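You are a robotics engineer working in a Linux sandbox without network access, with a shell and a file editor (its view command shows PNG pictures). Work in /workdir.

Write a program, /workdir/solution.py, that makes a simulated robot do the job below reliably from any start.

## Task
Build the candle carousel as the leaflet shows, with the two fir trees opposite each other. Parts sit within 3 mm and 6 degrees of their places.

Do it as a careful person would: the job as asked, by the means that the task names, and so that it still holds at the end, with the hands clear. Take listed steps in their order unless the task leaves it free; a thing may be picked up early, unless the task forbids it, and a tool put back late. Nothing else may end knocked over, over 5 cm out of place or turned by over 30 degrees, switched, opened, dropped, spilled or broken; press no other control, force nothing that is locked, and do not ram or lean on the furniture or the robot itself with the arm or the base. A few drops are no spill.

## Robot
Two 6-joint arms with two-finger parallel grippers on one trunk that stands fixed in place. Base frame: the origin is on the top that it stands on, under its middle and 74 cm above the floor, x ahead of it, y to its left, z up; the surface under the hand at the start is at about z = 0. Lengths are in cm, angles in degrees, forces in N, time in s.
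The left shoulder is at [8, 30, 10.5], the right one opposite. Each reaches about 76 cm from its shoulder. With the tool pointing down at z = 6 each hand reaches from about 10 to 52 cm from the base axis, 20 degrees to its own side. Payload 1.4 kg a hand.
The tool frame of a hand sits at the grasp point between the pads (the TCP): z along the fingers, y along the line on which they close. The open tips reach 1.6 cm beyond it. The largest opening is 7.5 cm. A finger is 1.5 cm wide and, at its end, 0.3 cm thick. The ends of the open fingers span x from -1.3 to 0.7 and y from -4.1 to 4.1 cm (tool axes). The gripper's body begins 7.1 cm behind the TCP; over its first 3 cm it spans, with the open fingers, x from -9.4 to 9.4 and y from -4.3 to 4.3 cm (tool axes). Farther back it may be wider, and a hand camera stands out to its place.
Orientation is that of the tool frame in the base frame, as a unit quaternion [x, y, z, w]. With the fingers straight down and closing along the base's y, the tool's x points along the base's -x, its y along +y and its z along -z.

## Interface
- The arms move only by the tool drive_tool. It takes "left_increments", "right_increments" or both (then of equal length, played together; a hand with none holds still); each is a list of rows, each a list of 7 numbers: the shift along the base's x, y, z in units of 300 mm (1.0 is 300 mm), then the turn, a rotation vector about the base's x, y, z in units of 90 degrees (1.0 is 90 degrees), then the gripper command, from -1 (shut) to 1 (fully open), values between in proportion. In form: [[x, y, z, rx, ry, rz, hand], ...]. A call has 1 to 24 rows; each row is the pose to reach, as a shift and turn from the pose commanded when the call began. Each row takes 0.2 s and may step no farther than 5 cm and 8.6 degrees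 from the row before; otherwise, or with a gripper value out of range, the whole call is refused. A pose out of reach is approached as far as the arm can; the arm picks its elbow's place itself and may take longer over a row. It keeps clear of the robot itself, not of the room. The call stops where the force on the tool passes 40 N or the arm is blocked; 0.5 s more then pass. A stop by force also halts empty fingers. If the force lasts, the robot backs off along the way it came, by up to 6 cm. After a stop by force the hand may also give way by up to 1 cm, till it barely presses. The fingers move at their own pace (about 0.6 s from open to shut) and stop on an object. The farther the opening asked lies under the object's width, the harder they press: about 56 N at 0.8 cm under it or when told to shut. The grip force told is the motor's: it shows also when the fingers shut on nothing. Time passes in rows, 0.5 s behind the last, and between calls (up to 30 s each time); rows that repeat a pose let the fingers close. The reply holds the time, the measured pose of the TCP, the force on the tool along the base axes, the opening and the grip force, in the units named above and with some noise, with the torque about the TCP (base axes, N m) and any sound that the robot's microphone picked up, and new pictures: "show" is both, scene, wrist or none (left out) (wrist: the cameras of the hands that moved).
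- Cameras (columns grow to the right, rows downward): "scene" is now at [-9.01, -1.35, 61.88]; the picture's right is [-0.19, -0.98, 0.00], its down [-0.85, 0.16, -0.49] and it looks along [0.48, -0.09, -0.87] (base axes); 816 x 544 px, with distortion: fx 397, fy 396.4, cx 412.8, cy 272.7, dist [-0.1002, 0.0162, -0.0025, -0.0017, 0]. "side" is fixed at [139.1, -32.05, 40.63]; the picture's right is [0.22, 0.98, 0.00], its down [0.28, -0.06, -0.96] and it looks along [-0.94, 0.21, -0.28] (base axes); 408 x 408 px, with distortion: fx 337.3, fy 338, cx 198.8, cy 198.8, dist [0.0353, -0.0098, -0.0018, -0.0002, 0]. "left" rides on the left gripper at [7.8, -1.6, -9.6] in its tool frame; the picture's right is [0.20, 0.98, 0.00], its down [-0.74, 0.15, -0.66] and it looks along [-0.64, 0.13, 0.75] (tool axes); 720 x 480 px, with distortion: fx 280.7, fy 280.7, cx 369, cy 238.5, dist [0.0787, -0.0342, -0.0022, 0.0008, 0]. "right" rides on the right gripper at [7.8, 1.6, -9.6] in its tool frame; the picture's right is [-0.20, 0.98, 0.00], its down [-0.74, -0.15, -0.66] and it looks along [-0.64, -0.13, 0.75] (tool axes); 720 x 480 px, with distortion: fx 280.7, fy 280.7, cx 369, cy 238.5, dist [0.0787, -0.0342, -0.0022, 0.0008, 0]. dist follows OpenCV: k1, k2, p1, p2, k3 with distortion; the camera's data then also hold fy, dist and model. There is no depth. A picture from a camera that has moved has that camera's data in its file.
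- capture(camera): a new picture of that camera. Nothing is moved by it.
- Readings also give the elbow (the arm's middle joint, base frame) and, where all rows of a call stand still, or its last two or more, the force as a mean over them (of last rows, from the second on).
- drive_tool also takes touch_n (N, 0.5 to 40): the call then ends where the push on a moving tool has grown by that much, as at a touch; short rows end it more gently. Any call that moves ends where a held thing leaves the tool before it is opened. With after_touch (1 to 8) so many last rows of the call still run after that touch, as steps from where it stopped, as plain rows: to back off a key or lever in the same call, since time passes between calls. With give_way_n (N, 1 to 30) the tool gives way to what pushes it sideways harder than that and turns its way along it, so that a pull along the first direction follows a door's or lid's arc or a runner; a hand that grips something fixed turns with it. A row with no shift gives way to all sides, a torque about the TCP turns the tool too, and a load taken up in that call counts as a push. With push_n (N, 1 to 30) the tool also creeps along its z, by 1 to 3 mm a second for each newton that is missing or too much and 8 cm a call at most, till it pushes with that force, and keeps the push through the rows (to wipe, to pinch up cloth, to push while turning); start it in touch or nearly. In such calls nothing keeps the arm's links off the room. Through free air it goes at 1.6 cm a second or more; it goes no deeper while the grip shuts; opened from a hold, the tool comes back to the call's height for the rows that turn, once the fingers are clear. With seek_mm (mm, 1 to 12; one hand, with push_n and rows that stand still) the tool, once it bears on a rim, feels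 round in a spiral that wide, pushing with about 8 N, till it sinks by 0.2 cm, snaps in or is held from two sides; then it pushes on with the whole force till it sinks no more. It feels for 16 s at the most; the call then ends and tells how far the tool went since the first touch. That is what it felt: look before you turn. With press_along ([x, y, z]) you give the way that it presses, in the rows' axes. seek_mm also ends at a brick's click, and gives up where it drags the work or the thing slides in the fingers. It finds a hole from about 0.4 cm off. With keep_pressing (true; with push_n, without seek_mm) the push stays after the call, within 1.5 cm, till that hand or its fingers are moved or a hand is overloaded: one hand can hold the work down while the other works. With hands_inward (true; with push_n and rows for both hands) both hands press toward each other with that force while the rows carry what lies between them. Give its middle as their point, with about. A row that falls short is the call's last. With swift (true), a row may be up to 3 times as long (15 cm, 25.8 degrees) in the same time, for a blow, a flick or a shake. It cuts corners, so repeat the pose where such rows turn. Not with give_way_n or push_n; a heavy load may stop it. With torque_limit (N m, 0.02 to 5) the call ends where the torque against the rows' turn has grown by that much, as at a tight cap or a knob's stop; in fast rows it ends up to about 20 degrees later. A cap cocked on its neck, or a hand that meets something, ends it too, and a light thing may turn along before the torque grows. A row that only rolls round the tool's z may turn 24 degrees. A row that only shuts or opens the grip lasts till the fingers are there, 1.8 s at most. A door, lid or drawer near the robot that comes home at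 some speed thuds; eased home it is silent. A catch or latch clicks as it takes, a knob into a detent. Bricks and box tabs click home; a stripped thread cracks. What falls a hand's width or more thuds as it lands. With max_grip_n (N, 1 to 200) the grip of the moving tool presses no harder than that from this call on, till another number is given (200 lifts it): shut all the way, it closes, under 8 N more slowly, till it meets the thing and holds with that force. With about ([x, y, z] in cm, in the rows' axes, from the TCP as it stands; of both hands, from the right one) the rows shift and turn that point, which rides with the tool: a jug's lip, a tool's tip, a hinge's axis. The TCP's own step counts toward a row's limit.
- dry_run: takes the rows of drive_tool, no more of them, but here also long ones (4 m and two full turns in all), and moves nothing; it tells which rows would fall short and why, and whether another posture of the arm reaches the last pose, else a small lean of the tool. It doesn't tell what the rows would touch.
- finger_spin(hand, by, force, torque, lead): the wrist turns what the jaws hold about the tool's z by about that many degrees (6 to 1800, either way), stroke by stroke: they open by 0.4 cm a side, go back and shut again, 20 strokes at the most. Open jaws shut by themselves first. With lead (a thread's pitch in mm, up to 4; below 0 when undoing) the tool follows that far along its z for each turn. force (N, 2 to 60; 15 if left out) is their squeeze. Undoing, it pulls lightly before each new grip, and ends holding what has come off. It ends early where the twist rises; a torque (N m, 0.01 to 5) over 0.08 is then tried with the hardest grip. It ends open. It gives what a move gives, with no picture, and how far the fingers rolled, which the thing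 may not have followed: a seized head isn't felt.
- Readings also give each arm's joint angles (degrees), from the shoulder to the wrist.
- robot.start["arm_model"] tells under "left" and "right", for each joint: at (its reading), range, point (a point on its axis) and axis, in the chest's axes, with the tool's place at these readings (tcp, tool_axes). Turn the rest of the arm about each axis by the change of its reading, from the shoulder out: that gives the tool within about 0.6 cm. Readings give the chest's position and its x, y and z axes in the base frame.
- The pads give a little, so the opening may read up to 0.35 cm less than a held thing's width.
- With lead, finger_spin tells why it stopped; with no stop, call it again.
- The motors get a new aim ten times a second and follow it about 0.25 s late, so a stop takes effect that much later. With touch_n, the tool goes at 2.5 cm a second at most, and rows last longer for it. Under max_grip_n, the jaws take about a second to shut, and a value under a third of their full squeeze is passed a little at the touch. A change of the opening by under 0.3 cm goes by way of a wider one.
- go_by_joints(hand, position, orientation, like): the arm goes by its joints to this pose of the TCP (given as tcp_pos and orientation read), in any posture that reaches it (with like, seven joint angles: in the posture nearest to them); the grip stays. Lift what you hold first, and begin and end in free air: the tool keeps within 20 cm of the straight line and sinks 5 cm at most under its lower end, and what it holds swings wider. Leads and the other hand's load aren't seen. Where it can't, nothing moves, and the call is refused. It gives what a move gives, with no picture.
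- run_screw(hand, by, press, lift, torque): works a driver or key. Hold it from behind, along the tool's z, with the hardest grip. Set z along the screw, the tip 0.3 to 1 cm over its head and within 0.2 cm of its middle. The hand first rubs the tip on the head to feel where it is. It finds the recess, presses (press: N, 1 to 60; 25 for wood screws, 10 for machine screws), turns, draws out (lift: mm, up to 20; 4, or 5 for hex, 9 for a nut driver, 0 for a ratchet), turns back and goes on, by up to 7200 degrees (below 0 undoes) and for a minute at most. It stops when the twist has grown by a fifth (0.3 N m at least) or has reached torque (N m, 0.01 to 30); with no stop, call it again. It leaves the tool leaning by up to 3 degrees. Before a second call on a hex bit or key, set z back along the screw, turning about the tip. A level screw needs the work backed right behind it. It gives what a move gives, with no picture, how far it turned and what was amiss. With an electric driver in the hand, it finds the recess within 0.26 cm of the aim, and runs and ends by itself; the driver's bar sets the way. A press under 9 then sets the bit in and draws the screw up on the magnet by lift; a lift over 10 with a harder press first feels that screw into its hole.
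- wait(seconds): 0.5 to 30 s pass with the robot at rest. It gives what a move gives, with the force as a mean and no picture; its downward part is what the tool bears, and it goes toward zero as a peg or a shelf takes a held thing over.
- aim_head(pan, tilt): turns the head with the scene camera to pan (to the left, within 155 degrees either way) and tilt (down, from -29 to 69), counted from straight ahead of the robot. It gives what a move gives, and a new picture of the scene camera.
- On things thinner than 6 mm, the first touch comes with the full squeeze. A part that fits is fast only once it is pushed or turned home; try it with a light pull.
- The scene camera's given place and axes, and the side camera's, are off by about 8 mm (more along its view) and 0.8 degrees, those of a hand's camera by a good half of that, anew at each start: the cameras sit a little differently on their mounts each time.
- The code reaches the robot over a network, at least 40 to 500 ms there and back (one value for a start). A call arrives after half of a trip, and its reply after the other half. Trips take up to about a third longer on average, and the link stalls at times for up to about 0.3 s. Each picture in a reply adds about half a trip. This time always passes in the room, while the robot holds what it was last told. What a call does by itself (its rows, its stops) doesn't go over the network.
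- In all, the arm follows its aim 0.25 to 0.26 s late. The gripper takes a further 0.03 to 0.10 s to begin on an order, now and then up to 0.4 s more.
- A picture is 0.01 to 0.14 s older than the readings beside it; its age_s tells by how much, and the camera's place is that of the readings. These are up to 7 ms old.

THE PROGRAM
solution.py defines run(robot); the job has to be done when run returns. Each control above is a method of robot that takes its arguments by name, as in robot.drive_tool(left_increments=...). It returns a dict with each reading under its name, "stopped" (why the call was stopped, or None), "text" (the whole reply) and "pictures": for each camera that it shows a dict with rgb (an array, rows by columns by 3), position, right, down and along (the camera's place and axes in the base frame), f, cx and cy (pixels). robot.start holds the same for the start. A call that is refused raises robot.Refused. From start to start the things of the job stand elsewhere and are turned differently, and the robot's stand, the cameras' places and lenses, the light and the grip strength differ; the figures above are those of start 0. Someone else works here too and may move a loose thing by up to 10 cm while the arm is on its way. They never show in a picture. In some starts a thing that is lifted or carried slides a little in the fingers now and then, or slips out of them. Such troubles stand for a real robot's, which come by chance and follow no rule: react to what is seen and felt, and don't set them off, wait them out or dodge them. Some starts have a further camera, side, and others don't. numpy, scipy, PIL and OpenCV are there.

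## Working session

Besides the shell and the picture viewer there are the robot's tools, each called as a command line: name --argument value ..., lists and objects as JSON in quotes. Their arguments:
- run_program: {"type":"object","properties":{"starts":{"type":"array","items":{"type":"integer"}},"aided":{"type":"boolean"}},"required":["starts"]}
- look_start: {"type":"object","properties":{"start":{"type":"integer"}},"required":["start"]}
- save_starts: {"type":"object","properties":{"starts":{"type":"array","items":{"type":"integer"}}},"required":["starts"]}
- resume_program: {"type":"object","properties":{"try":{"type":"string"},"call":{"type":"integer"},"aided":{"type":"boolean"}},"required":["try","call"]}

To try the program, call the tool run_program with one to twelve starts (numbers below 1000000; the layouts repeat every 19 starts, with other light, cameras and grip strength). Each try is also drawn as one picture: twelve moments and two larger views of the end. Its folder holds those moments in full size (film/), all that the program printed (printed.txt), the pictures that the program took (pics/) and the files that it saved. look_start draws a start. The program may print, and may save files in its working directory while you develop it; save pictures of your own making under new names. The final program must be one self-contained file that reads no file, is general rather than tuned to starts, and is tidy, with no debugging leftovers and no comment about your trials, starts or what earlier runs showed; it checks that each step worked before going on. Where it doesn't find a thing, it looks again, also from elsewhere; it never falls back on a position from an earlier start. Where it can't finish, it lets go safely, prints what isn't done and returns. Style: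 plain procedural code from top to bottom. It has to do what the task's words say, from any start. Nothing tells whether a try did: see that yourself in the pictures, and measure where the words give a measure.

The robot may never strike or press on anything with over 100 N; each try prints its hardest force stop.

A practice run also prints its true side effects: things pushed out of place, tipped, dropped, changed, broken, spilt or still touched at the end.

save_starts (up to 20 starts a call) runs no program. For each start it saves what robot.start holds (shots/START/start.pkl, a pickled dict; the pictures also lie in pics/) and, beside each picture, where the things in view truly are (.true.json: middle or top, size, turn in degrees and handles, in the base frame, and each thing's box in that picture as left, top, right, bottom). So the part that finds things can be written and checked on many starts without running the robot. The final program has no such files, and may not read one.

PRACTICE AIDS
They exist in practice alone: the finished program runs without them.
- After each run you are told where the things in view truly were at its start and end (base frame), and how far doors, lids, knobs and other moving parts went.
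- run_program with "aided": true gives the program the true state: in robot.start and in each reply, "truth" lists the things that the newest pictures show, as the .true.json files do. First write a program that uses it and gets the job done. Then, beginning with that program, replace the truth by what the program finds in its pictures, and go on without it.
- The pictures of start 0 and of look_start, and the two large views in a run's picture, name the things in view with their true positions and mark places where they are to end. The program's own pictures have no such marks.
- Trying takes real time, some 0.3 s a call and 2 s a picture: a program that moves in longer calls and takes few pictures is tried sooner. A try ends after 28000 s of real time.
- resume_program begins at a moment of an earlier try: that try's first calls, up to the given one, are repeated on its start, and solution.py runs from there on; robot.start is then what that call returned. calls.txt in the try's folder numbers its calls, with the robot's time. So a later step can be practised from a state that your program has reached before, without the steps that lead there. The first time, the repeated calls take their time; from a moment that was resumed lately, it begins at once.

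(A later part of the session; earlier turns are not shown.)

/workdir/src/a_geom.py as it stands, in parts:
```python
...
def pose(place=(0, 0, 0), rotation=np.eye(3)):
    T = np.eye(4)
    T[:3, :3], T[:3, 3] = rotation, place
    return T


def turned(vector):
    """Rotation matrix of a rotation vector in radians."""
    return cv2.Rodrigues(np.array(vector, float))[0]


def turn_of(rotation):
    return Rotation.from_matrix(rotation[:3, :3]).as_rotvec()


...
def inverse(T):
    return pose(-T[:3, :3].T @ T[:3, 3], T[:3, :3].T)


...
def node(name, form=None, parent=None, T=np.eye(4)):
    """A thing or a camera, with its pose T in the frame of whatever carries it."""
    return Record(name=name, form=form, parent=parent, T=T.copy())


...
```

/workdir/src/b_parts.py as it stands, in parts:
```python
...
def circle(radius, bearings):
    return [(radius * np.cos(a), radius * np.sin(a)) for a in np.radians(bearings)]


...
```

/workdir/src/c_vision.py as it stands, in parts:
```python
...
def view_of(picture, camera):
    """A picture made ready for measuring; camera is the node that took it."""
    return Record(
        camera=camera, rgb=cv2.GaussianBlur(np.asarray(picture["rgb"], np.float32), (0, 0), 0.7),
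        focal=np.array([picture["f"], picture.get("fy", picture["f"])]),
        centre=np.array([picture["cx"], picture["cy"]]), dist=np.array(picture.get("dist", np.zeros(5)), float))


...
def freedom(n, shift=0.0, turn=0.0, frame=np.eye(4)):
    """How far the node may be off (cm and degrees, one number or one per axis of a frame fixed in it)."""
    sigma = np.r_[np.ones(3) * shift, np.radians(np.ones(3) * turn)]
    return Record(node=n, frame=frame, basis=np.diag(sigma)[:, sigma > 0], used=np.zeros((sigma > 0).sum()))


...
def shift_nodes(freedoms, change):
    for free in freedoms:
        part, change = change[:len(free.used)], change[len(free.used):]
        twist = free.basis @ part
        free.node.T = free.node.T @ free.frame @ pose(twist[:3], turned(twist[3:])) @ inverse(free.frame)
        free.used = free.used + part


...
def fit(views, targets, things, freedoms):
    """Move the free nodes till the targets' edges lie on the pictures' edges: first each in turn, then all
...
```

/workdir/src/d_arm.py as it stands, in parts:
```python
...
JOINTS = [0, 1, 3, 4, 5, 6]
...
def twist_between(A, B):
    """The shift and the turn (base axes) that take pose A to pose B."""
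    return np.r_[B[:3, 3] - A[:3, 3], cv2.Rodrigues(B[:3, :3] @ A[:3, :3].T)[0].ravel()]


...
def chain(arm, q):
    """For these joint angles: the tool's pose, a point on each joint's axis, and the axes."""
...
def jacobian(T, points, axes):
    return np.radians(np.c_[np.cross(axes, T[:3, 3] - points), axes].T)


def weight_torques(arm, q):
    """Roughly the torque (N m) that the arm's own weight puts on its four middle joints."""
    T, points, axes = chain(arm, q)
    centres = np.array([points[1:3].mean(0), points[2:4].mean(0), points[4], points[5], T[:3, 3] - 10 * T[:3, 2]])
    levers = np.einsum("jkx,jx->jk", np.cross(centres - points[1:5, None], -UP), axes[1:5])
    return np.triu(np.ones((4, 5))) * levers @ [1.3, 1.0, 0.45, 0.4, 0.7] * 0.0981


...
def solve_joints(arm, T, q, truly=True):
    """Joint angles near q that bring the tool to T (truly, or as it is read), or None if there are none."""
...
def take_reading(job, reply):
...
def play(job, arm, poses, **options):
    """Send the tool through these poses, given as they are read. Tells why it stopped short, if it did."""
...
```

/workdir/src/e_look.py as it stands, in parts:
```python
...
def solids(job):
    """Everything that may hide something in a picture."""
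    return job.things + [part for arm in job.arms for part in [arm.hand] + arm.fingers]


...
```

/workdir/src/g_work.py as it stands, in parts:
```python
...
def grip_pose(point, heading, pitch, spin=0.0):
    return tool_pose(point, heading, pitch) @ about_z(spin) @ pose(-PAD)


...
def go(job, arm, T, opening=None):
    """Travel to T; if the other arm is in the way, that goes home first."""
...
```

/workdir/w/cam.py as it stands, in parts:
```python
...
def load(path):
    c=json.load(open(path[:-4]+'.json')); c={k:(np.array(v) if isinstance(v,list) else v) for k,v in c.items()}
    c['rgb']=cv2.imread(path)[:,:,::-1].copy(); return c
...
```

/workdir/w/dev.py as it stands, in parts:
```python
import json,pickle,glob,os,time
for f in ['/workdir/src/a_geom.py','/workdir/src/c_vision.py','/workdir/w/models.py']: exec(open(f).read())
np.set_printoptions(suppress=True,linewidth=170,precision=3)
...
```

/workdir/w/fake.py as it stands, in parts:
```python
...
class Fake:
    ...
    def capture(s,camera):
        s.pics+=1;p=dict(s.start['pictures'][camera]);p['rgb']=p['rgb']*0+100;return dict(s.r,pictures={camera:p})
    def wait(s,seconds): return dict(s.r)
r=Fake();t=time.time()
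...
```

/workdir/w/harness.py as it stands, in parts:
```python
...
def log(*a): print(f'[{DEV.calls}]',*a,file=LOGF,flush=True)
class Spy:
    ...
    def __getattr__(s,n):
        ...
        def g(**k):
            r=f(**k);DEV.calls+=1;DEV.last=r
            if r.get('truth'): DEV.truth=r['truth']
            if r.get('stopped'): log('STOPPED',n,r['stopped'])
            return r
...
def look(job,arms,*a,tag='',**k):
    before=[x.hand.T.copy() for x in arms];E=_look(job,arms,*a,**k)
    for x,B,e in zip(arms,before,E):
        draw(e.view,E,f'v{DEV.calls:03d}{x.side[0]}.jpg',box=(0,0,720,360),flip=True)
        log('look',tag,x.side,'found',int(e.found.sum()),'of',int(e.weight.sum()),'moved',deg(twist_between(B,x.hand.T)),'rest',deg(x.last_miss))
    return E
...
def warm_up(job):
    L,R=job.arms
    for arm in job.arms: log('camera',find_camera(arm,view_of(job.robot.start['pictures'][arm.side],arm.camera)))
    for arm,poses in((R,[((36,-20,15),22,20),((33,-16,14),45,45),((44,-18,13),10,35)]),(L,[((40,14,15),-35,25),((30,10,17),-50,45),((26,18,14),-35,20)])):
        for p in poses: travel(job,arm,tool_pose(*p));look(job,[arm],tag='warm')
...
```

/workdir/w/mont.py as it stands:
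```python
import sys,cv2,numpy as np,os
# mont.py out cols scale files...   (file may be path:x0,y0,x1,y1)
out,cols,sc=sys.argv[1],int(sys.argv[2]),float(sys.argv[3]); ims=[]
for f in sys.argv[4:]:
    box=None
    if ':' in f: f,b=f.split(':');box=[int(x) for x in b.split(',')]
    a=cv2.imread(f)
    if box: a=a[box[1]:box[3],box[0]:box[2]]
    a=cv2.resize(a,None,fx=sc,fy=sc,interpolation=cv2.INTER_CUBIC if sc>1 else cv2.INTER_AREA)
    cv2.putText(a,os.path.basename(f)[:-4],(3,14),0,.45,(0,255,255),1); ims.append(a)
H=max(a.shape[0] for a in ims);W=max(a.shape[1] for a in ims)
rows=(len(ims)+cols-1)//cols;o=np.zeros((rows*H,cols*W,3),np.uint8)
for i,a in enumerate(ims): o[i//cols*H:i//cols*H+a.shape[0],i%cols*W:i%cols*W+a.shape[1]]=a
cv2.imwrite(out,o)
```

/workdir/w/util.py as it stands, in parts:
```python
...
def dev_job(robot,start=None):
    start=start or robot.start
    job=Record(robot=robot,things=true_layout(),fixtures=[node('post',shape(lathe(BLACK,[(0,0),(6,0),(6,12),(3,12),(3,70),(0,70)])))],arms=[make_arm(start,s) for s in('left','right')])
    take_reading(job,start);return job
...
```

```bash
cd /workdir; cat > w/lg <<'E'
#!/bin/bash
# lg RUNDIR [from] [to]: compact log
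python3 - "$@" <<'P'
import sys,re
d=sys.argv[1];a=int(sys.argv[2]) if len(sys.argv)>2 else 13;b=int(sys.argv[3]) if len(sys.argv)>3 else 9999;looks=len(sys.argv)>4
for l in open(f'/workdir/runs/{d}/log.txt'):
    m=re.match(r'\[(\d+)\]',l)
    if not m or not a<=int(m[1])<=b or (' look ' in l and not looks) or 'CHECKP' in l: continue
    l=re.sub(r'np\.float64|array','',l);l=re.sub(r'(\d\.\d\d)\d+',r'\1',l);l=re.sub(r'\b0\.(\d)',r'.\1',l);l=re.sub(r' +',' ',l).replace('[ ','[').replace(' ]',']').replace(', ',' ')
    print(l.rstrip()[:190])
P
E
chmod +x w/lg; w/lg 011_start1 30; tail -12 runs/011_start1/log.txt; tail -3 runs/011_start1/calls.txt | cut -c1-300; w/lg 011_start2 | grep -v -E "grasp|shut"
```

```text
[30] over [.01 -.01 1.83] .3 .4 in hand [0. 0. .02 -.08 -.04 .01] [.6 650.] [.52 1214.5]
[31] press .78 0 [-.06 -.36 1.34] .71 [-.1 -1.0 3.1]
[32] press -.9 0 [-.22 -1.27 .4] 2.78 [1.1 -.7 1.4]
[33] press -1.0 .25 [-.26 -1.25 .35] 2.82 [1.7 -.2 2.9]
[35] in [.02 .04 .47] 5.73 <[41.8 -9.5 12.1] 106 t6 [3.0 21.1]>
[40] out [.01 -.03 0.] .05 [.64 656.5] <[41.0 -9.9 11.7] 106 t0 [3.1 20.2]> <[41.0 -9.9 2.8] 135 t0 [.7 4.8]> <[41.0 -9.9 11.7] 106 t0 [3.1 20.2]>
[40] PLAN toadstool left 48 -33 -50 [.74 .74]
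[44] CRASH Traceback (most recent call last):
    take(job,part,plan);set_in(job,plan,seat,first)
    ~~~~^^^^^^^^^^^^^^^
  File "solution.py", line 1103, in take
    go(job, arm, backed(grasp(), 3.5), how.opening)
    ~~^^^^^^^^^^^^^^^^^^^^^^^^^^^^^^^^^^^^^^^^^^^^^
  File "solution.py", line 1065, in go
    travel(job, arm, T, opening)
    ~~~~~~^^^^^^^^^^^^^^^^^^^^^^
  File "solution.py", line 868, in travel
    raise Trouble(f"the {arm.side} arm was stopped: {stop}")
<run_path>.Trouble: the left arm was stopped: out of reach

42 80.8 s drive_tool
43 82.8 s drive_tool
44 83.8 s drive_tool
[21] in hand [-.04 -.05 .05 .38 -.39 -.29] ((.63) (423.5)) gap 1.39 <[23.2 -3.0 11.9] 135 t1 [3.2 20.6]>
[25] over [.41 .53 2.46] 1.1 1.2 in hand [-0. 0. -.01 .06 .03 .02] [.63 616.5] [.53 954.5]
[30] over [.02 .02 1.85] .2 .3 in hand [0. 0. 0. -.03 .01 -0.] [.63 619.] [.53 988.]
[31] press .78 0 [-.08 -.18 1.31] .71 [-.3 .7 2.6]
[32] press -.9 0 [-.11 -.35 -.07] 1.14 [-.5 .0 4.5]
[33] press -1.0 .25 [-.17 -.44 -.07] 1.46 [-2.6 .0 3.1]
[35] in [-.01 -.02 -0.] 1.49 <[41.3 -9.8 11.6] 107 t2 [3.0 20.3]>
[40] out [-0. -.04 0.] .09 [.66 595.] <[41.0 -9.9 11.7] 107 t0 [3.1 20.2]> <[41.0 -9.9 2.8] 135 t0 [.7 4.8]> <[41.0 -9.9 11.7] 107 t0 [3.1 20.2]>
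[40] PLAN pillar right 30 74 21 [1. 1.]
[52] in hand [.04 .07 -.19 -.34 -.19 .17] ((.65) (104.0)) gap 1.38 <[15.7 2.9 10.1] 135 t0 [3.2 17.1]> <[11.3 7.1 7.9] 135 t0 [.9 14.8]>
[57] over [-.11 .07 2.35] .2 .2 in hand [-.05 -.03 .17 .04 .15 -.01] [.63 169.] [.51 1091.]
[62] over [-.03 .16 1.22] .4 .5 in hand [.01 -.01 -.01 .11 .18 -.07] [.61 163.5] [.51 1118.]
[67] over [-.03 -.07 1.61] .6 .6 in hand [-.02 .01 -0. -.06 -.26 .04] [.6 165.5] [.52 1105.]
[72] over [-.05 -.1 1.57] .4 .4 in hand [-0. 0. .01 -.01 -.08 .01] [.61 163.5] [.52 1110.]
[77] over [-.04 .06 1.33] .5 .5 in hand [.01 -0. -0. .04 .15 -.03] [.61 162.5] [.51 1124.5]
[81] press .3 0 [-.05 -.06 1.06] .32 [2.5 1.7 4.6]
[82] press .3 .25 [-.01 -0. .47] .19 [.3 .7 .2]
[83] press -.9 0 [-.07 -.04 .04] .28 [2.9 1.3 5.7]
[84] press -1.0 .25 [-.07 -.05 .03] .64 [.5 .1 4.7]
[86] in [0. -.04 .07] .43 <[45.8 -14.7 10.3] 83 t0 [3.3 17.2]> <[11.3 7.1 7.9] 135 t0 [.9 14.8]>
[91] out [.02 0. .07] .26 [.59 294.] <[45.8 -14.7 10.3] 83 t0 [3.3 17.2]> <[11.3 7.1 7.9] 135 t0 [.9 14.8]> <[41.0 -9.9 2.8] 135 t0 [.7 4.8]> <[41.0 -9.9 11.7] 107 t0 [3.1 20.2]>
[91] PLAN pillar left 30 -77 -49 [1. 1.]
[100] in hand [.02 -.01 -.02 .05 -.23 -.02] ((.60) (106.0)) gap 1.38 <[45.8 -14.7 10.3] 83 t0 [3.3 17.2]> <[11.3 7.1 10.0] 135 t0 [3.0 16.9]>
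[105] over [-.05 .29 2.39] .4 .4 in hand [.01 .02 .02 -.14 .23 .09] [.63 177.] [.54 1250.]
[110] over [.1 -.02 1.35] .5 .5 in hand [.02 -0. -.02 0. .03 0.] [.63 168.] [.55 1283.]
[115] over [.07 -.02 1.63] .2 .3 in hand [-.02 0. 0. -.01 -.11 .01] [.62 167.5] [.55 1270.]
[120] over [-.03 -.02 1.63] .4 .4 in hand [-.01 0. 0. -.04 -.07 .03] [.61 170.] [.54 1260.]
[121] press .3 0 [-.11 .04 1.05] .42 [2.1 -2.8 4.1]
[122] press .3 .25 [-.01 .01 .24] .33 [-.6 1.3 -1.6]
[123] press -.9 0 [-.06 .01 .03] .33 [1.2 -1.3 5.1]
[124] press -1.0 .25 [-.09 .05 .02] .75 [-1.8 3.1 2.7]
[126] in [-.05 .01 .07] .58 <[45.8 -14.7 10.3] 83 t0 [3.3 17.2]> <[36.2 -5.1 10.3] 163 t0 [3.3 17.2]>
[131] out [-.03 -.02 .05] .14 [.66 271.5] <[45.8 -14.7 10.3] 83 t0 [3.3 17.2]> <[36.2 -5.1 10.3] 163 t0 [3.3 17.2]> <[41.0 -9.9 2.8] 135 t0 [.7 4.8]> <[41.0 -9.9 11.7] 107 t0 [3.1 20.2]>
[131] PLAN crossbar left 50 -45 -45 [.3 1.]
[140] in hand [.01 .02 -.01 -.22 .02 .06] ((.57) (135.5)) gap 2.3 <[24.2 9.1 3.2] 135 t1 [2.5 3.9]>
[146] over [.05 .44 2.91] .1 .3 in hand [-.02 .02 .01 .01 -.17 -.11] [.72 315.] [.71 176.]
[151] over [-.01 -.04 1.95] .2 .3 in hand [-.02 -.02 -.02 .13 -.22 .04] [.66 315.] [.69 166.5]
[152] press .9 0 [-.08 -.01 .71] .23 [2.4 -2.7 1.9]
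[153] press 0 0 [-.07 -.01 -.26] .22 [1.9 -3.1 1.1]
[157] over [.04 -.04 1.4] .3 .4 in hand [.04 .04 .04 -.25 .33 -.03] [.65 281.5] [.61 83.]
[158] press .3 0 [-.12 -.07 .31] .40 [1.6 -1.4 4.0]
[159] press -.9 0 [-.44 .03 .26] 2.17 [1.7 -2.4 3.7]
[160] press -1.0 .25 [-.31 -.02 .24] 2.31 [-.2 1.4 .8]
[162] in [-.22 -.11 .36] 1.92 <[41.3 -10.0 16.9] 135 t2 [16.0 17.8]>
[167] out [-.03 -.07 .18] .68 [.49 302.] <[41.1 -9.9 16.6] 135 t0 [16.0 17.2]> <[41.0 -9.9 2.8] 135 t0 [.7 4.8]> <[41.0 -9.9 11.7] 107 t0 [3.1 20.2]>
[167] PLAN hub right 35 47 30 [.94 1.]
[180] in hand [.11 .02 -.27 .11 1.23 .48] ((.63) (230.0)) gap 1.49 <[58.8 -7.5 5.1] 134 t1 [2.6 7.6]>
[184] over [-.1 .03 2.67] .3 .3 in hand [.01 0. -.02 .14 .03 .07] [.65 301.] [.57 95.5]
[189] over [-.09 .11 1.85] .2 .2 in hand [.01 0. -.02 -.05 .11 .05] [.64 292.] [.56 104.5]
[194] over [.04 -.03 1.73] .1 .1 in hand [-.01 -0. .01 .01 -.08 -0.] [.65 293.] [.54 101.5]
[195] press .6 0 [.13 -.11 .37] .50 [2.1 .3 .9]
[196] press -.9 0 [.15 -.31 -.06] 1.35 [1.6 1.1 3.2]
[197] press -1.0 .25 [.13 -.5 -.06] 1.82 [.3 .2 3.8]
[199] in [.05 -.12 -.03] 2.08 <[41.2 -9.6 21.0] 117 t1 [18.5 23.6]>
[204] out [-.01 -.03 -0.] .43 [.65 346.] <[41.0 -9.8 21.1] 117 t0 [18.6 23.5]> <[41.0 -9.9 2.8] 135 t0 [.7 4.8]> <[41.0 -9.9 11.7] 108 t0 [3.1 20.2]>
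```

```bash
cd /workdir; w/lg 011_start3 | grep -v -E "grasp|shut" | cut -c1-120;  w/lg 011_start4 13 999; R=runs/011_start4; ls $R | grep jpg | tr '\n' ' '
```

```text
[20] in hand [-0. .02 -.01 .05 -.24 -.11] ((.63) (50.0)) gap 1.3 <[28.9 24.1 6.2] 135 t0 [2.7 9.7]>
[25] over [.51 -.03 3.16] 1.2 1.3 in hand [.06 -0. -.11 -.16 -.72 .17] [.64 82.5] [.52 1353.5]
[30] over [0. .22 1.92] .2 .4 in hand [.02 0. -.01 -.01 -.03 0.] [.63 82.5] [.52 1364.5]
[35] over [.07 .07 1.55] .3 .3 in hand [-0. -0. -0. -.01 .04 .01] [.6 81.5] [.52 1363.5]
[40] over [-.05 -.02 1.98] .2 .2 in hand [0. -0. -0. .04 .09 -.03] [.61 81.5] [.52 1360.]
[41] press .55 0 [0. -.07 .33] .23 [11.0 -10.6 2.5]
[42] press -.9 0 [-.06 -.04 .04] .67 [1.8 -3.1 3.5]
[43] press -1.0 .25 [-.04 -.02 .02] 1.04 [-4.0 3.9 .1]
[45] in [-.07 -.03 .04] .81 <[48.6 -9.9 6.6] 106 t0 [3.1 10.1]>
[50] out [-.04 -.03 0.] .14 [.66 93.] <[48.6 -9.9 6.6] 106 t0 [3.1 10.1]> <[41.0 -9.9 2.8] 135 t0 [.7 4.8]> <[23.3 -2.8 
[50] PLAN candle left 45 -20 -54 [1. 1.]
[59] in hand [-.07 -.02 .07 .3 -2.03 -.39] ((.63) (50.0)) gap 1.28 <[32.9 20.2 6.2] 136 t1 [2.7 9.7]> <[48.6 -9.9 6.6] 1
[64] over [.32 -.36 2.88] 3.5 3.6 in hand [.14 -.01 -.21 .06 3.72 -.08] [.53 76.] [.55 1060.]
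[69] over [.1 -.06 1.55] .1 .1 in hand [.03 0. -.08 -.08 -.02 .1] [.55 73.5] [.55 1152.5]
[74] over [.02 .09 1.84] .5 .5 in hand [-0. .01 .02 -.1 -.33 .12] [.57 74.] [.55 1142.]
[79] over [.06 .14 1.87] .3 .3 in hand [-0. 0. .01 -.07 -.35 .07] [.57 74.] [.55 1128.]
[84] over [-.09 -.05 1.74] .2 .2 in hand [0. 0. -.01 -.04 -.04 .04] [.57 74.] [.55 1125.]
[86] press .55 0 [-.03 .06 1.19] .24 [1.0 -2.3 3.2]
[87] press .55 .25 [.01 .01 .24] .31 [-.8 1.5 -1.8]
[88] press -.9 0 [-.1 .07 .05] .12 [3.1 -5.0 6.3]
[89] press -1.0 .25 [-.11 .06 .03] .77 [-1.2 2.1 3.0]
[91] in [-.04 .02 .04] .39 <[41.0 -17.5 6.6] 102 t1 [3.1 10.1]> <[48.6 -9.9 6.6] 106 t0 [3.1 10.1]>
[96] out [-.03 .02 .05] .0 [.58 93.5] <[41.0 -17.5 6.6] 102 t0 [3.1 10.1]> <[48.6 -9.9 6.6] 106 t0 [3.1 10.1]> <[41.0 -9
[96] PLAN candle left 35 -24 -43 [1. 1.]
[104] in hand [0. -.01 -.03 .34 -.3 -.33] ((.63) (49.0)) gap 1.25 <[36.8 16.4 6.1] 137 t1 [2.6 9.6]> <[41.0 -17.5 6.6] 1
[108] over [.46 -.14 2.74] .5 .7 in hand [.08 -0. -.11 -.14 -.84 .15] [.64 80.5] [.54 1749.]
[113] over [-.05 .02 1.76] .3 .3 in hand [.01 0. -.01 -.05 .16 .03] [.61 80.5] [.54 1795.5]
[114] press .55 0 [-.1 -.11 .72] .17 [5.2 -5.4 3.0]
[115] press -.9 0 [-.11 -.05 .05] .80 [.9 -.5 4.8]
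[116] press -1.0 .25 [-.12 .02 .03] 1.11 [-1.5 1.4 3.8]
[118] in [-.06 .03 .03] .38 <[41.0 -2.3 6.6] 117 t0 [3.1 10.1]> <[41.0 -17.5 6.6] 102 t0 [3.1 10.1]> <[48.6 -9.9 6.6] 10
[123] out [-.05 .02 .01] .28 [.64 98.] <[41.0 -2.3 6.6] 117 t0 [3.1 10.1]> <[41.0 -17.5 6.6] 102 t0 [3.1 10.1]> <[48.6 -
[123] PLAN candle left 35 -27 -56 [1. 1.]
[134] in hand [-.01 -.05 .06 .81 -1.26 -.66] ((.65) (56.0)) gap 1.29 <[40.6 12.5 6.1] 135 t1 [2.6 9.6]> <[41.0 -2.3 6.6]
[138] over [-.08 -.19 2.83] 2.0 2.0 in hand [0. .04 -.01 -.19 2.13 .13] [.5 77.5] [.51 1268.5]
[143] over [.43 -.05 1.61] 2.0 2.0 in hand [.27 -.03 -.22 .13 1.73 -.04] [.53 80.5] [.51 1326.5]
[147] over [.02 .05 1.91] 1.3 1.3 in hand [-.09 0. -.1 -.05 -1.25 .03] [.53 78.5] [.51 1312.]
[152] over [-.06 .12 1.85] 1.5 1.6 in hand [-.03 0. -0. -.04 -1.21 .02] [.57 80.5] [.51 1308.5]
[157] over [-.18 .09 1.68] 1.1 1.1 in hand [-.01 .01 .03 -.16 -.79 .12] [.57 83.] [.51 1311.5]
[161] press .55 0 [-0. .12 .9] .08 [-.6 1.4 .3]
[162] press -.9 0 [-.04 .06 .03] .36 [.0 -1.4 3.5]
[163] press -1.0 .25 [-.05 .18 -0.] .85 [-3.4 6.5 1.1]
[165] in [-.07 -.01 -.01] .74 <[33.5 -9.9 6.6] 107 t0 [3.1 10.1]> <[41.0 -2.3 6.6] 117 t0 [3.1 10.1]> <[41.0 -17.5 6.6] 
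[170] out [-.01 -.01 .02] .46 [.58 90.] <[33.4 -9.9 6.6] 107 t0 [3.1 10.1]> <[41.0 -2.3 6.6] 117 t0 [3.1 10.1]> <[41.0 -
[17] grasp right miss [-.05 -.18 .02 -.36 .16 -.31] F [-.7 -.9 -.6] gap 2.31 .1
[18] shut right miss [-0. -.19 .03 -.12 .25 -.35] F [1.1 .2 1.8] [-1.72 -.09 1.05] gap 1.11 26.4
[20] in hand [-.08 .03 -.13 .31 -.73 -.14] ((.47) (240.0)) gap 1.11 <[72.5 -25.8 2.5] -135 t1 [1.1 3.9]> <[67.5 -20.9 2.5] -135 t1 [1.1 3.9]>
[25] over [.21 .12 2.24] .6 1.3 in hand [.06 -.01 .02 -.08 .48 .27] [.58 338.5] [.63 219.]
[30] over [-.16 .02 1.41] .4 .5 in hand [-.02 .01 -.01 0. .09 -.07] [.55 333.5] [.63 223.5]
[35] over [-.2 -.1 1.37] .4 .4 in hand [-0. -0. -0. .03 .02 -0.] [.54 344.] [.63 221.]
[40] over [.01 -.09 1.3] .1 .4 in hand [.01 -0. -0. .03 .06 .03] [.54 345.5] [.64 222.]
[45] over [.03 -.05 1.3] .2 .5 in hand [0. -0. -0. .06 .04 -.04] [.54 344.5] [.63 222.]
[46] press .04 0 [-.11 -.11 .89] .76 [2.4 1.0 4.5]
[47] press .04 .25 [-.16 .02 .86] .66 [2.7 1.5 4.1]
[49] missed [-.03 -.07 .86] 2.86
[53] over [-.08 -.11 1.25] .0 .5 in hand [-.02 -0. -.01 .08 -.12 -.07] [.51 297.] [.65 216.]
[58] over [.03 -.16 1.27] .0 .3 in hand [.01 0. -.01 -.03 .05 -.01] [.51 298.5] [.65 212.5]
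[63] over [.06 -.14 1.22] .0 .5 in hand [.06 -.02 .03 -.01 .55 .26] [.54 273.] [.65 217.]
[68] over [.46 -.27 1.] .0 .6 in hand [.46 .12 -.07 -.22 .36 .21] [.17 71.] [.58 241.5]
[73] over [1568.52 -6851.88 -3591.28] .0 .0 in hand [3575.04 6885.96 1458.59 0. 0. 0.] [0. 0.] [.45 341.]
[73] CRASH Traceback (most recent call last):
v002r.jpg v004r.jpg v006r.jpg v008l.jpg v010l.jpg v012l.jpg v014r.jpg v017r.jpg v020r.jpg v025l.jpg v025r.jpg v030l.jpg v030r.jpg v035l.jpg v035r.jpg v040l.jpg v040r.jpg v045l.jpg v045r.jpg v049l.jpg v049r.jpg v053l.jpg v053r.jpg v058l.jpg v058r.jpg v063l.jpg v063r.jpg v068l.jpg v068r.jpg v073l.jpg v073r.jpg 
```

```bash
cd /workdir; R=runs/011_start4; B=470,170,970,500; python3 w/mont.py w/a.png 3 1 $R/v025r.jpg:$B $R/v045r.jpg:$B $R/v049r.jpg:$B $R/v025l.jpg:$B $R/v045l.jpg:$B $R/v049l.jpg:$B; ls $R/pics | tail -8
```

```text
078_right.json
078_right.png
079_left.json
079_left.png
084_right.json
084_right.png
085_left.json
085_left.png
```

View /workdir/w/a.png

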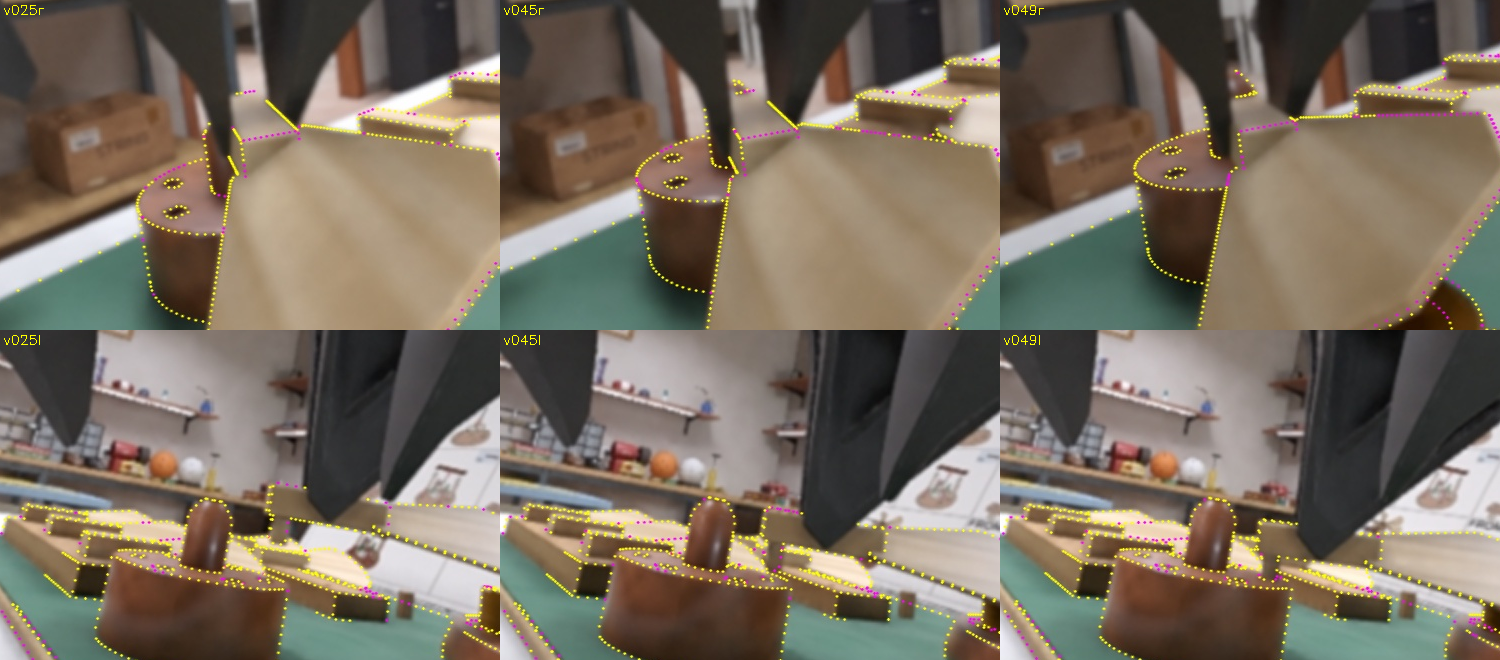

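```bash
cd /workdir && export OMP_NUM_THREADS=1 && python3 - <<'E'
p='src/c_vision.py';s=open(p).read()
s=s.replace("""        free.node.T = free.node.T @ free.frame @ pose(twist[:3], turned(twist[3:])) @ inverse(free.frame)
""","""        T = free.node.T @ free.frame @ pose(twist[:3], turned(twist[3:])) @ inverse(free.frame)
        free.node.T = pose(T[:3, 3], turned(turn_of(T)))
""")
open(p,'w').write(s)
p='w/harness.py';s=open(p).read()
s=s.replace("            if r.get('stopped'): log('STOPPED',n,r['stopped'])","            if r.get('stopped') or 'out of reach' in r['text']: log('STOPPED',n,r['stopped'],[l for l in r['text'].split('\\n') if not l.startswith(('left_','right_','chest','head','time'))])")
open(p,'w').write(s)
E
cat > w/x3.py <<'E'
def run_(robot):
    st=int(os.getcwd().split('start')[-1])
    robot=Spy(robot);job=dev_job(robot);L,R=job.arms;warm_up(job);D=[];rng=np.random.default_rng(st)
    todo={1:[(R,(38.9,-11.1,21.8),30,40),(L,(39,-7.5,9),-49,48)],2:[(L,(39,-7.5,9),-49,48),(R,(45.8,-14.7,13),21,30)],3:[(R,(38.9,-11.1,21.8),30,40)],4:[(R,(38.9,-11.1,21.8),30,40)]}[st]
    for n,(arm,p,h,pi) in enumerate(todo):
        go(job,arm,grip_pose(np.array(p,float),h,pi));look(job,[arm])
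        q0=solve_joints(arm,arm.command,arm.q,False);q=q0.copy()
        for k in range(45 if len(todo)>1 else 70):
            new=q0+np.clip((q-q0)*.8+rng.normal(size=6)*rng.choice([.08,.25,.7],6)*[1,1,1,1.5,1.5,1.5],-2,2);rows=[1,2,4][k%3]
            play(job,arm,[chain(arm,q+(new-q)*(i+1)/rows)[0] for i in range(rows)]+[chain(arm,new)[0]]*(k%2));q=new
            d=dict(n=n,side=arm.side,cmd=q,q=arm.q,rough=np.array(job.reply[arm.side+'_joint angles'])[JOINTS],rows=rows,hold=k%2,tq=weight_torques(arm,arm.q),J=jacobian(*chain(arm,arm.q)))
            if len(todo)==1 or k%5==0:
                rep=robot.capture(camera=arm.side);take_reading(job,rep);d['q2']=arm.q;v=view_of(rep['pictures'][arm.side],arm.camera);T=arm.hand.T.copy()
                fit([v],job.things,solids(job),[freedom(arm.hand,.2,.4)]);d['seen']=twist_between(T,arm.hand.T);arm.hand.T=T
            D.append(d)
        pickle.dump(D,open('d.pkl','wb'))
E
./mk w/x3.py; python3 w/fake.py 1; grep -A25 CRASH /tmp/fake_start1/log.txt
```

```text
calls 99 rows 352 pics 26 cpu 7
```

run_program --starts '[1,3,4]' --aided true

```text
start 1: the program ran to its end; ended at 23 s after 16 calls; force stops 0; side effects: none; picture: runs/012_start1/film.png
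truly, at the start (base frame, cm): carousel base middle [41.0, -9.9, 2.8], turned 135.0 degrees; carousel turntable middle [23.3, -2.8, 9.3], turned 135.0 degrees; wooden fir tree middle [35.4, 7.1, 3.5], turned 135.0 degrees; wooden snowman middle [27.6, 14.8, 3.4], turned 135.0 degrees; wooden fir tree middle [31.5, 11.0, 3.5], turned 135.0 degrees; wooden toadstool middle [23.7, 18.7, 2.8], turned 135.0 degrees; red candle middle [40.7, 12.4, 4.2], turned 135.0 degrees; red candle middle [36.8, 16.3, 4.2], turned 135.0 degrees; red candle middle [32.9, 20.2, 4.2], turned 135.0 degrees; red candle middle [29.0, 24.0, 4.2], turned 135.0 degrees; carousel pillar middle [15.6, 2.8, 7.9], turned 135.0 degrees; carousel pillar middle [11.3, 7.1, 7.9], turned 135.0 degrees; carousel crossbar middle [24.4, 8.8, 1.3], turned 135.0 degrees; carousel hub middle [59.0, -7.4, 3.2], turned 135.0 degrees; carousel vane middle [72.5, -25.8, 2.5], turned -135.0 degrees; carousel vane middle [67.5, -20.9, 2.5], turned -135.0 degrees
truly, at the end (base frame, cm): carousel base middle [41.0, -9.9, 2.8], turned 135.0 degrees; carousel turntable middle [23.3, -2.8, 9.3], turned 135.0 degrees; wooden fir tree middle [35.4, 7.1, 3.5], turned 135.0 degrees; wooden snowman middle [27.6, 14.8, 3.4], turned 135.0 degrees; wooden fir tree middle [31.5, 11.0, 3.5], turned 135.0 degrees; wooden toadstool middle [23.7, 18.7, 2.8], turned 135.0 degrees; red candle middle [40.7, 12.4, 4.2], turned 135.0 degrees; red candle middle [36.8, 16.3, 4.2], turned 135.0 degrees; red candle middle [32.9, 20.2, 4.2], turned 135.0 degrees; red candle middle [29.0, 24.0, 4.2], turned 135.0 degrees; carousel pillar middle [15.6, 2.8, 7.9], turned 135.0 degrees; carousel pillar middle [11.3, 7.1, 7.9], turned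 135.0 degrees; carousel crossbar middle [24.4, 8.8, 1.3], turned 135.0 degrees; carousel hub middle [59.0, -7.4, 3.2], turned 135.0 degrees; carousel vane middle [72.5, -25.8, 2.5], turned -135.0 degrees; carousel vane middle [67.5, -20.9, 2.5], turned -135.0 degrees
CRASH KeyError('left_joint angles')

start 3: the program ran to its end; ended at 22 s after 16 calls; force stops 0; side effects: none; picture: runs/012_start3/film.png
truly, at the start (base frame, cm): carousel base middle [41.0, -9.9, 2.8], turned 135.0 degrees; carousel turntable middle [23.3, -2.8, 9.3], turned 135.0 degrees; wooden fir tree middle [35.4, 7.1, 3.5], turned 135.0 degrees; wooden snowman middle [27.6, 14.8, 3.4], turned 135.0 degrees; wooden fir tree middle [31.5, 11.0, 3.5], turned 135.0 degrees; wooden toadstool middle [23.7, 18.7, 2.8], turned 135.0 degrees; red candle middle [40.7, 12.4, 4.2], turned 135.0 degrees; red candle middle [36.8, 16.3, 4.2], turned 135.0 degrees; red candle middle [32.9, 20.2, 4.2], turned 135.0 degrees; red candle middle [29.0, 24.0, 4.2], turned 135.0 degrees; carousel pillar middle [15.6, 2.8, 7.9], turned 135.0 degrees; carousel pillar middle [11.3, 7.1, 7.9], turned 135.0 degrees; carousel crossbar middle [24.4, 8.8, 1.3], turned 135.0 degrees; carousel hub middle [59.0, -7.4, 3.2], turned 135.0 degrees; carousel vane middle [72.5, -25.8, 2.5], turned -135.0 degrees; carousel vane middle [67.5, -20.9, 2.5], turned -135.0 degrees
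truly, at the end (base frame, cm): carousel base middle [41.0, -9.9, 2.8], turned 135.0 degrees; carousel turntable middle [23.3, -2.8, 9.3], turned 135.0 degrees; wooden fir tree middle [35.4, 7.1, 3.5], turned 135.0 degrees; wooden snowman middle [27.6, 14.8, 3.4], turned 135.0 degrees; wooden fir tree middle [31.5, 11.0, 3.5], turned 135.0 degrees; wooden toadstool middle [23.7, 18.7, 2.8], turned 135.0 degrees; red candle middle [40.7, 12.4, 4.2], turned 135.0 degrees; red candle middle [36.8, 16.3, 4.2], turned 135.0 degrees; red candle middle [32.9, 20.2, 4.2], turned 135.0 degrees; red candle middle [29.0, 24.0, 4.2], turned 135.0 degrees; carousel pillar middle [15.6, 2.8, 7.9], turned 135.0 degrees; carousel pillar middle [11.3, 7.1, 7.9], turned 135.0 degrees; carousel crossbar middle [24.4, 8.8, 1.3], turned 135.0 degrees; carousel hub middle [59.0, -7.4, 3.2], turned 135.0 degrees; carousel vane middle [72.5, -25.8, 2.5], turned -135.0 degrees; carousel vane middle [67.5, -20.9, 2.5], turned -135.0 degrees
CRASH KeyError('left_joint angles')

start 4: the program ran to its end; ended at 23 s after 16 calls; force stops 0; side effects: none; picture: runs/012_start4/film.png
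truly, at the start (base frame, cm): carousel base middle [41.0, -9.9, 2.8], turned 135.0 degrees; carousel turntable middle [23.3, -2.8, 9.3], turned 135.0 degrees; wooden fir tree middle [35.4, 7.1, 3.5], turned 135.0 degrees; wooden snowman middle [27.6, 14.8, 3.4], turned 135.0 degrees; wooden fir tree middle [31.5, 11.0, 3.5], turned 135.0 degrees; wooden toadstool middle [23.7, 18.7, 2.8], turned 135.0 degrees; red candle middle [40.7, 12.4, 4.2], turned 135.0 degrees; red candle middle [36.8, 16.3, 4.2], turned 135.0 degrees; red candle middle [32.9, 20.2, 4.2], turned 135.0 degrees; red candle middle [29.0, 24.0, 4.2], turned 135.0 degrees; carousel pillar middle [15.6, 2.8, 7.9], turned 135.0 degrees; carousel pillar middle [11.3, 7.1, 7.9], turned 135.0 degrees; carousel crossbar middle [24.4, 8.8, 1.3], turned 135.0 degrees; carousel hub middle [59.0, -7.4, 3.2], turned 135.0 degrees; carousel vane middle [72.5, -25.8, 2.5], turned -135.0 degrees; carousel vane middle [67.5, -20.9, 2.5], turned -135.0 degrees
truly, at the end (base frame, cm): carousel base middle [41.0, -9.9, 2.8], turned 135.0 degrees; carousel turntable middle [23.3, -2.8, 9.3], turned 135.0 degrees; wooden fir tree middle [35.4, 7.1, 3.5], turned 135.0 degrees; wooden snowman middle [27.6, 14.8, 3.4], turned 135.0 degrees; wooden fir tree middle [31.5, 11.0, 3.5], turned 135.0 degrees; wooden toadstool middle [23.7, 18.7, 2.8], turned 135.0 degrees; red candle middle [40.7, 12.4, 4.2], turned 135.0 degrees; red candle middle [36.8, 16.3, 4.2], turned 135.0 degrees; red candle middle [32.9, 20.2, 4.2], turned 135.0 degrees; red candle middle [29.0, 24.0, 4.2], turned 135.0 degrees; carousel pillar middle [15.6, 2.8, 7.9], turned 135.0 degrees; carousel pillar middle [11.3, 7.1, 7.9], turned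 135.0 degrees; carousel crossbar middle [24.4, 8.8, 1.3], turned 135.0 degrees; carousel hub middle [59.0, -7.4, 3.2], turned 135.0 degrees; carousel vane middle [72.5, -25.8, 2.5], turned -135.0 degrees; carousel vane middle [67.5, -20.9, 2.5], turned -135.0 degrees
CRASH KeyError('left_joint angles')
```

```bash
cd /workdir && export OMP_NUM_THREADS=1 && sed -i "s/take_reading(job,rep);d\['q2'\]=arm.q;//" w/x3.py && sed -i "s/return dict(s.r,pictures={camera:p})/return dict(pictures={camera:p},text='')/" w/fake.py && ./mk w/x3.py; python3 w/fake.py 1; grep -A25 CRASH /tmp/fake_start1/log.txt
```

```text
calls 99 rows 352 pics 26 cpu 11
```

run_program --starts '[1,3]' --aided true

```text
start 1: the program ran to its end; ended at 149 s after 125 calls; force stops 0; side effects: none; picture: runs/013_start1/film.png
truly, at the start (base frame, cm): carousel base middle [41.0, -9.9, 2.8], turned 135.0 degrees; carousel turntable middle [23.3, -2.8, 9.3], turned 135.0 degrees; wooden fir tree middle [35.4, 7.1, 3.5], turned 135.0 degrees; wooden snowman middle [27.6, 14.8, 3.4], turned 135.0 degrees; wooden fir tree middle [31.5, 11.0, 3.5], turned 135.0 degrees; wooden toadstool middle [23.7, 18.7, 2.8], turned 135.0 degrees; red candle middle [40.7, 12.4, 4.2], turned 135.0 degrees; red candle middle [36.8, 16.3, 4.2], turned 135.0 degrees; red candle middle [32.9, 20.2, 4.2], turned 135.0 degrees; red candle middle [29.0, 24.0, 4.2], turned 135.0 degrees; carousel pillar middle [15.6, 2.8, 7.9], turned 135.0 degrees; carousel pillar middle [11.3, 7.1, 7.9], turned 135.0 degrees; carousel crossbar middle [24.4, 8.8, 1.3], turned 135.0 degrees; carousel hub middle [59.0, -7.4, 3.2], turned 135.0 degrees; carousel vane middle [72.5, -25.8, 2.5], turned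 -135.0 degrees; carousel vane middle [67.5, -20.9, 2.5], turned -135.0 degrees
truly, at the end (base frame, cm): carousel base middle [41.0, -9.9, 2.8], turned 135.0 degrees; carousel turntable middle [23.3, -2.8, 9.3], turned 135.0 degrees; wooden fir tree middle [35.4, 7.1, 3.5], turned 135.0 degrees; wooden snowman middle [27.6, 14.8, 3.4], turned 135.0 degrees; wooden fir tree middle [31.5, 11.0, 3.5], turned 135.0 degrees; wooden toadstool middle [23.7, 18.7, 2.8], turned 135.0 degrees; red candle middle [40.7, 12.4, 4.2], turned 135.0 degrees; red candle middle [36.8, 16.3, 4.2], turned 135.0 degrees; red candle middle [32.9, 20.2, 4.2], turned 135.0 degrees; red candle middle [29.0, 24.0, 4.2], turned 135.0 degrees; carousel pillar middle [15.6, 2.8, 7.9], turned 135.0 degrees; carousel pillar middle [11.3, 7.1, 7.9], turned 135.0 degrees; carousel crossbar middle [24.4, 8.8, 1.3], turned 135.0 degrees; carousel hub middle [59.0, -7.4, 3.2], turned 135.0 degrees; carousel vane middle [72.5, -25.8, 2.5], turned -135.0 degrees; carousel vane middle [67.5, -20.9, 2.5], turned -135.0 degrees

start 3: the program ran to its end; ended at 125 s after 154 calls; force stops 0; side effects: none; picture: runs/013_start3/film.png
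truly, at the start (base frame, cm): carousel base middle [41.0, -9.9, 2.8], turned 135.0 degrees; carousel turntable middle [23.3, -2.8, 9.3], turned 135.0 degrees; wooden fir tree middle [35.4, 7.1, 3.5], turned 135.0 degrees; wooden snowman middle [27.6, 14.8, 3.4], turned 135.0 degrees; wooden fir tree middle [31.5, 11.0, 3.5], turned 135.0 degrees; wooden toadstool middle [23.7, 18.7, 2.8], turned 135.0 degrees; red candle middle [40.7, 12.4, 4.2], turned 135.0 degrees; red candle middle [36.8, 16.3, 4.2], turned 135.0 degrees; red candle middle [32.9, 20.2, 4.2], turned 135.0 degrees; red candle middle [29.0, 24.0, 4.2], turned 135.0 degrees; carousel pillar middle [15.6, 2.8, 7.9], turned 135.0 degrees; carousel pillar middle [11.3, 7.1, 7.9], turned 135.0 degrees; carousel crossbar middle [24.4, 8.8, 1.3], turned 135.0 degrees; carousel hub middle [59.0, -7.4, 3.2], turned 135.0 degrees; carousel vane middle [72.5, -25.8, 2.5], turned -135.0 degrees; carousel vane middle [67.5, -20.9, 2.5], turned -135.0 degrees
truly, at the end (base frame, cm): carousel base middle [41.0, -9.9, 2.8], turned 135.0 degrees; carousel turntable middle [23.3, -2.8, 9.3], turned 135.0 degrees; wooden fir tree middle [35.4, 7.1, 3.5], turned 135.0 degrees; wooden snowman middle [27.6, 14.8, 3.4], turned 135.0 degrees; wooden fir tree middle [31.5, 11.0, 3.5], turned 135.0 degrees; wooden toadstool middle [23.7, 18.7, 2.8], turned 135.0 degrees; red candle middle [40.7, 12.4, 4.2], turned 135.0 degrees; red candle middle [36.8, 16.3, 4.2], turned 135.0 degrees; red candle middle [32.9, 20.2, 4.2], turned 135.0 degrees; red candle middle [29.0, 24.0, 4.2], turned 135.0 degrees; carousel pillar middle [15.6, 2.8, 7.9], turned 135.0 degrees; carousel pillar middle [11.3, 7.1, 7.9], turned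 135.0 degrees; carousel crossbar middle [24.4, 8.8, 1.3], turned 135.0 degrees; carousel hub middle [59.0, -7.4, 3.2], turned 135.0 degrees; carousel vane middle [72.5, -25.8, 2.5], turned -135.0 degrees; carousel vane middle [67.5, -20.9, 2.5], turned -135.0 degrees
```

```bash
cd /workdir && export OMP_NUM_THREADS=1 && cat > w/t18.py <<'E'
import pickle,numpy as np,cv2
np.set_printoptions(suppress=True,linewidth=170,precision=2)
sets=[]
for r in('013_start3','013_start1'):
    D=pickle.load(open(f'/workdir/runs/{r}/d.pkl','rb'))
    for n in sorted({d['n'] for d in D}): sets.append([d for d in D if d['n']==n])
W=230;im=np.full((W*4,W*6,3),255,np.uint8)
def plot(r,c,x,y,sx,sy,col,lab):
    o=np.array([c*W+W//2,r*W+W//2]);cv2.line(im,(o[0]-110,o[1]),(o[0]+110,o[1]),(200,200,200));cv2.line(im,(o[0],o[1]-110),(o[0],o[1]+110),(200,200,200))
    for a,b,k in zip(x,y,col): cv2.circle(im,(int(o[0]+np.clip(a/sx,-1,1)*110),int(o[1]-np.clip(b/sy,-1,1)*110)),2,k,-1)
    cv2.putText(im,lab,(c*W+3,r*W+14),0,.42,(0,0,0))
for i,S in enumerate(sets):
    c=np.array([d['cmd'] for d in S]);q=np.array([d['q'] for d in S]);col=[{1:(0,0,255),2:(0,160,0),4:(255,0,0)}[d['rows']] for d in S][1:]
    e=(c-q)[1:];dq=np.diff(q,axis=0);print(S[0]['side'],q.mean(0),'tq',S[0]['tq'],'J',np.sqrt((S[0]['J'][:3]**2).sum(0)))
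    mv=np.abs(dq)>.06
    up=np.array([np.median(e[:,j][dq[:,j]>.06]) for j in range(6)]);dn=np.array([np.median(e[:,j][dq[:,j]<-.06]) for j in range(6)])
    print(' sag',(up+dn)/2,'band',(up-dn)/2,'sd',np.array([np.std((e[:,j]-np.where(dq[:,j]>0,up[j],dn[j]))[mv[:,j]]) for j in range(6)]))
    for j in range(6): plot(i,j,dq[:,j],e[:,j]-(up+dn)[j]/2,1,.8,col,f'j{j} lag vs dq (1,.8)')
S=sets[0];q=np.array([d['q'] for d in S]);c=np.array([d['cmd'] for d in S])
X=np.array([np.linalg.solve(d['J'],d['seen']) for d in S]);X-=X.mean(0);print('seen sd',np.std([d['seen'] for d in S],0)*np.repeat([1,57.3],3),X.std(0))
for j in range(6): plot(3,j,np.diff(q[:,j]),X[1:,j],1,.4,[(0,0,0)]*99,f'j{j} seen-read vs dq (1,.4)')
cv2.imwrite('/workdir/w/a.png',im)
E
python3 w/t18.py
```

```text
right [28.85 -0.67 89.07 52.99 87.17  1.37] tq [5.71 5.88 1.   0.03] J [0.66 0.66 0.68 0.43 0.29 0.08]
 sag [ 0.01 -0.15  0.1  -0.07  0.01  0.02] band [0.03 0.2  0.08 0.12 0.09 0.07] sd [0.12 0.2  0.23 0.22 0.19 0.15]
right [28.58 -0.05 88.56 53.45 89.66  3.32] tq [5.93 5.86 0.97 0.02] J [0.66 0.66 0.68 0.43 0.29 0.08]
 sag [-0.03 -0.03 -0.09  0.07 -0.15 -0.04] band [ 0.05  0.08 -0.01  0.08  0.07  0.04] sd [0.15 0.24 0.21 0.25 0.19 0.19]
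left [46.28 18.97 99.92 16.32 86.74  0.42] tq [8.8  6.03 1.13 0.02] J [0.86 0.82 0.81 0.43 0.29 0.08]
 sag [-0.05 -0.11  0.04 -0.14 -0.16 -0.06] band [ 0.06  0.26  0.04 -0.04  0.18  0.11] sd [0.1  0.24 0.2  0.3  0.22 0.13]
seen sd [0.04 0.06 0.02 0.05 0.05 0.11] [0.12 0.05 0.08 0.07 0.08 0.06]
```

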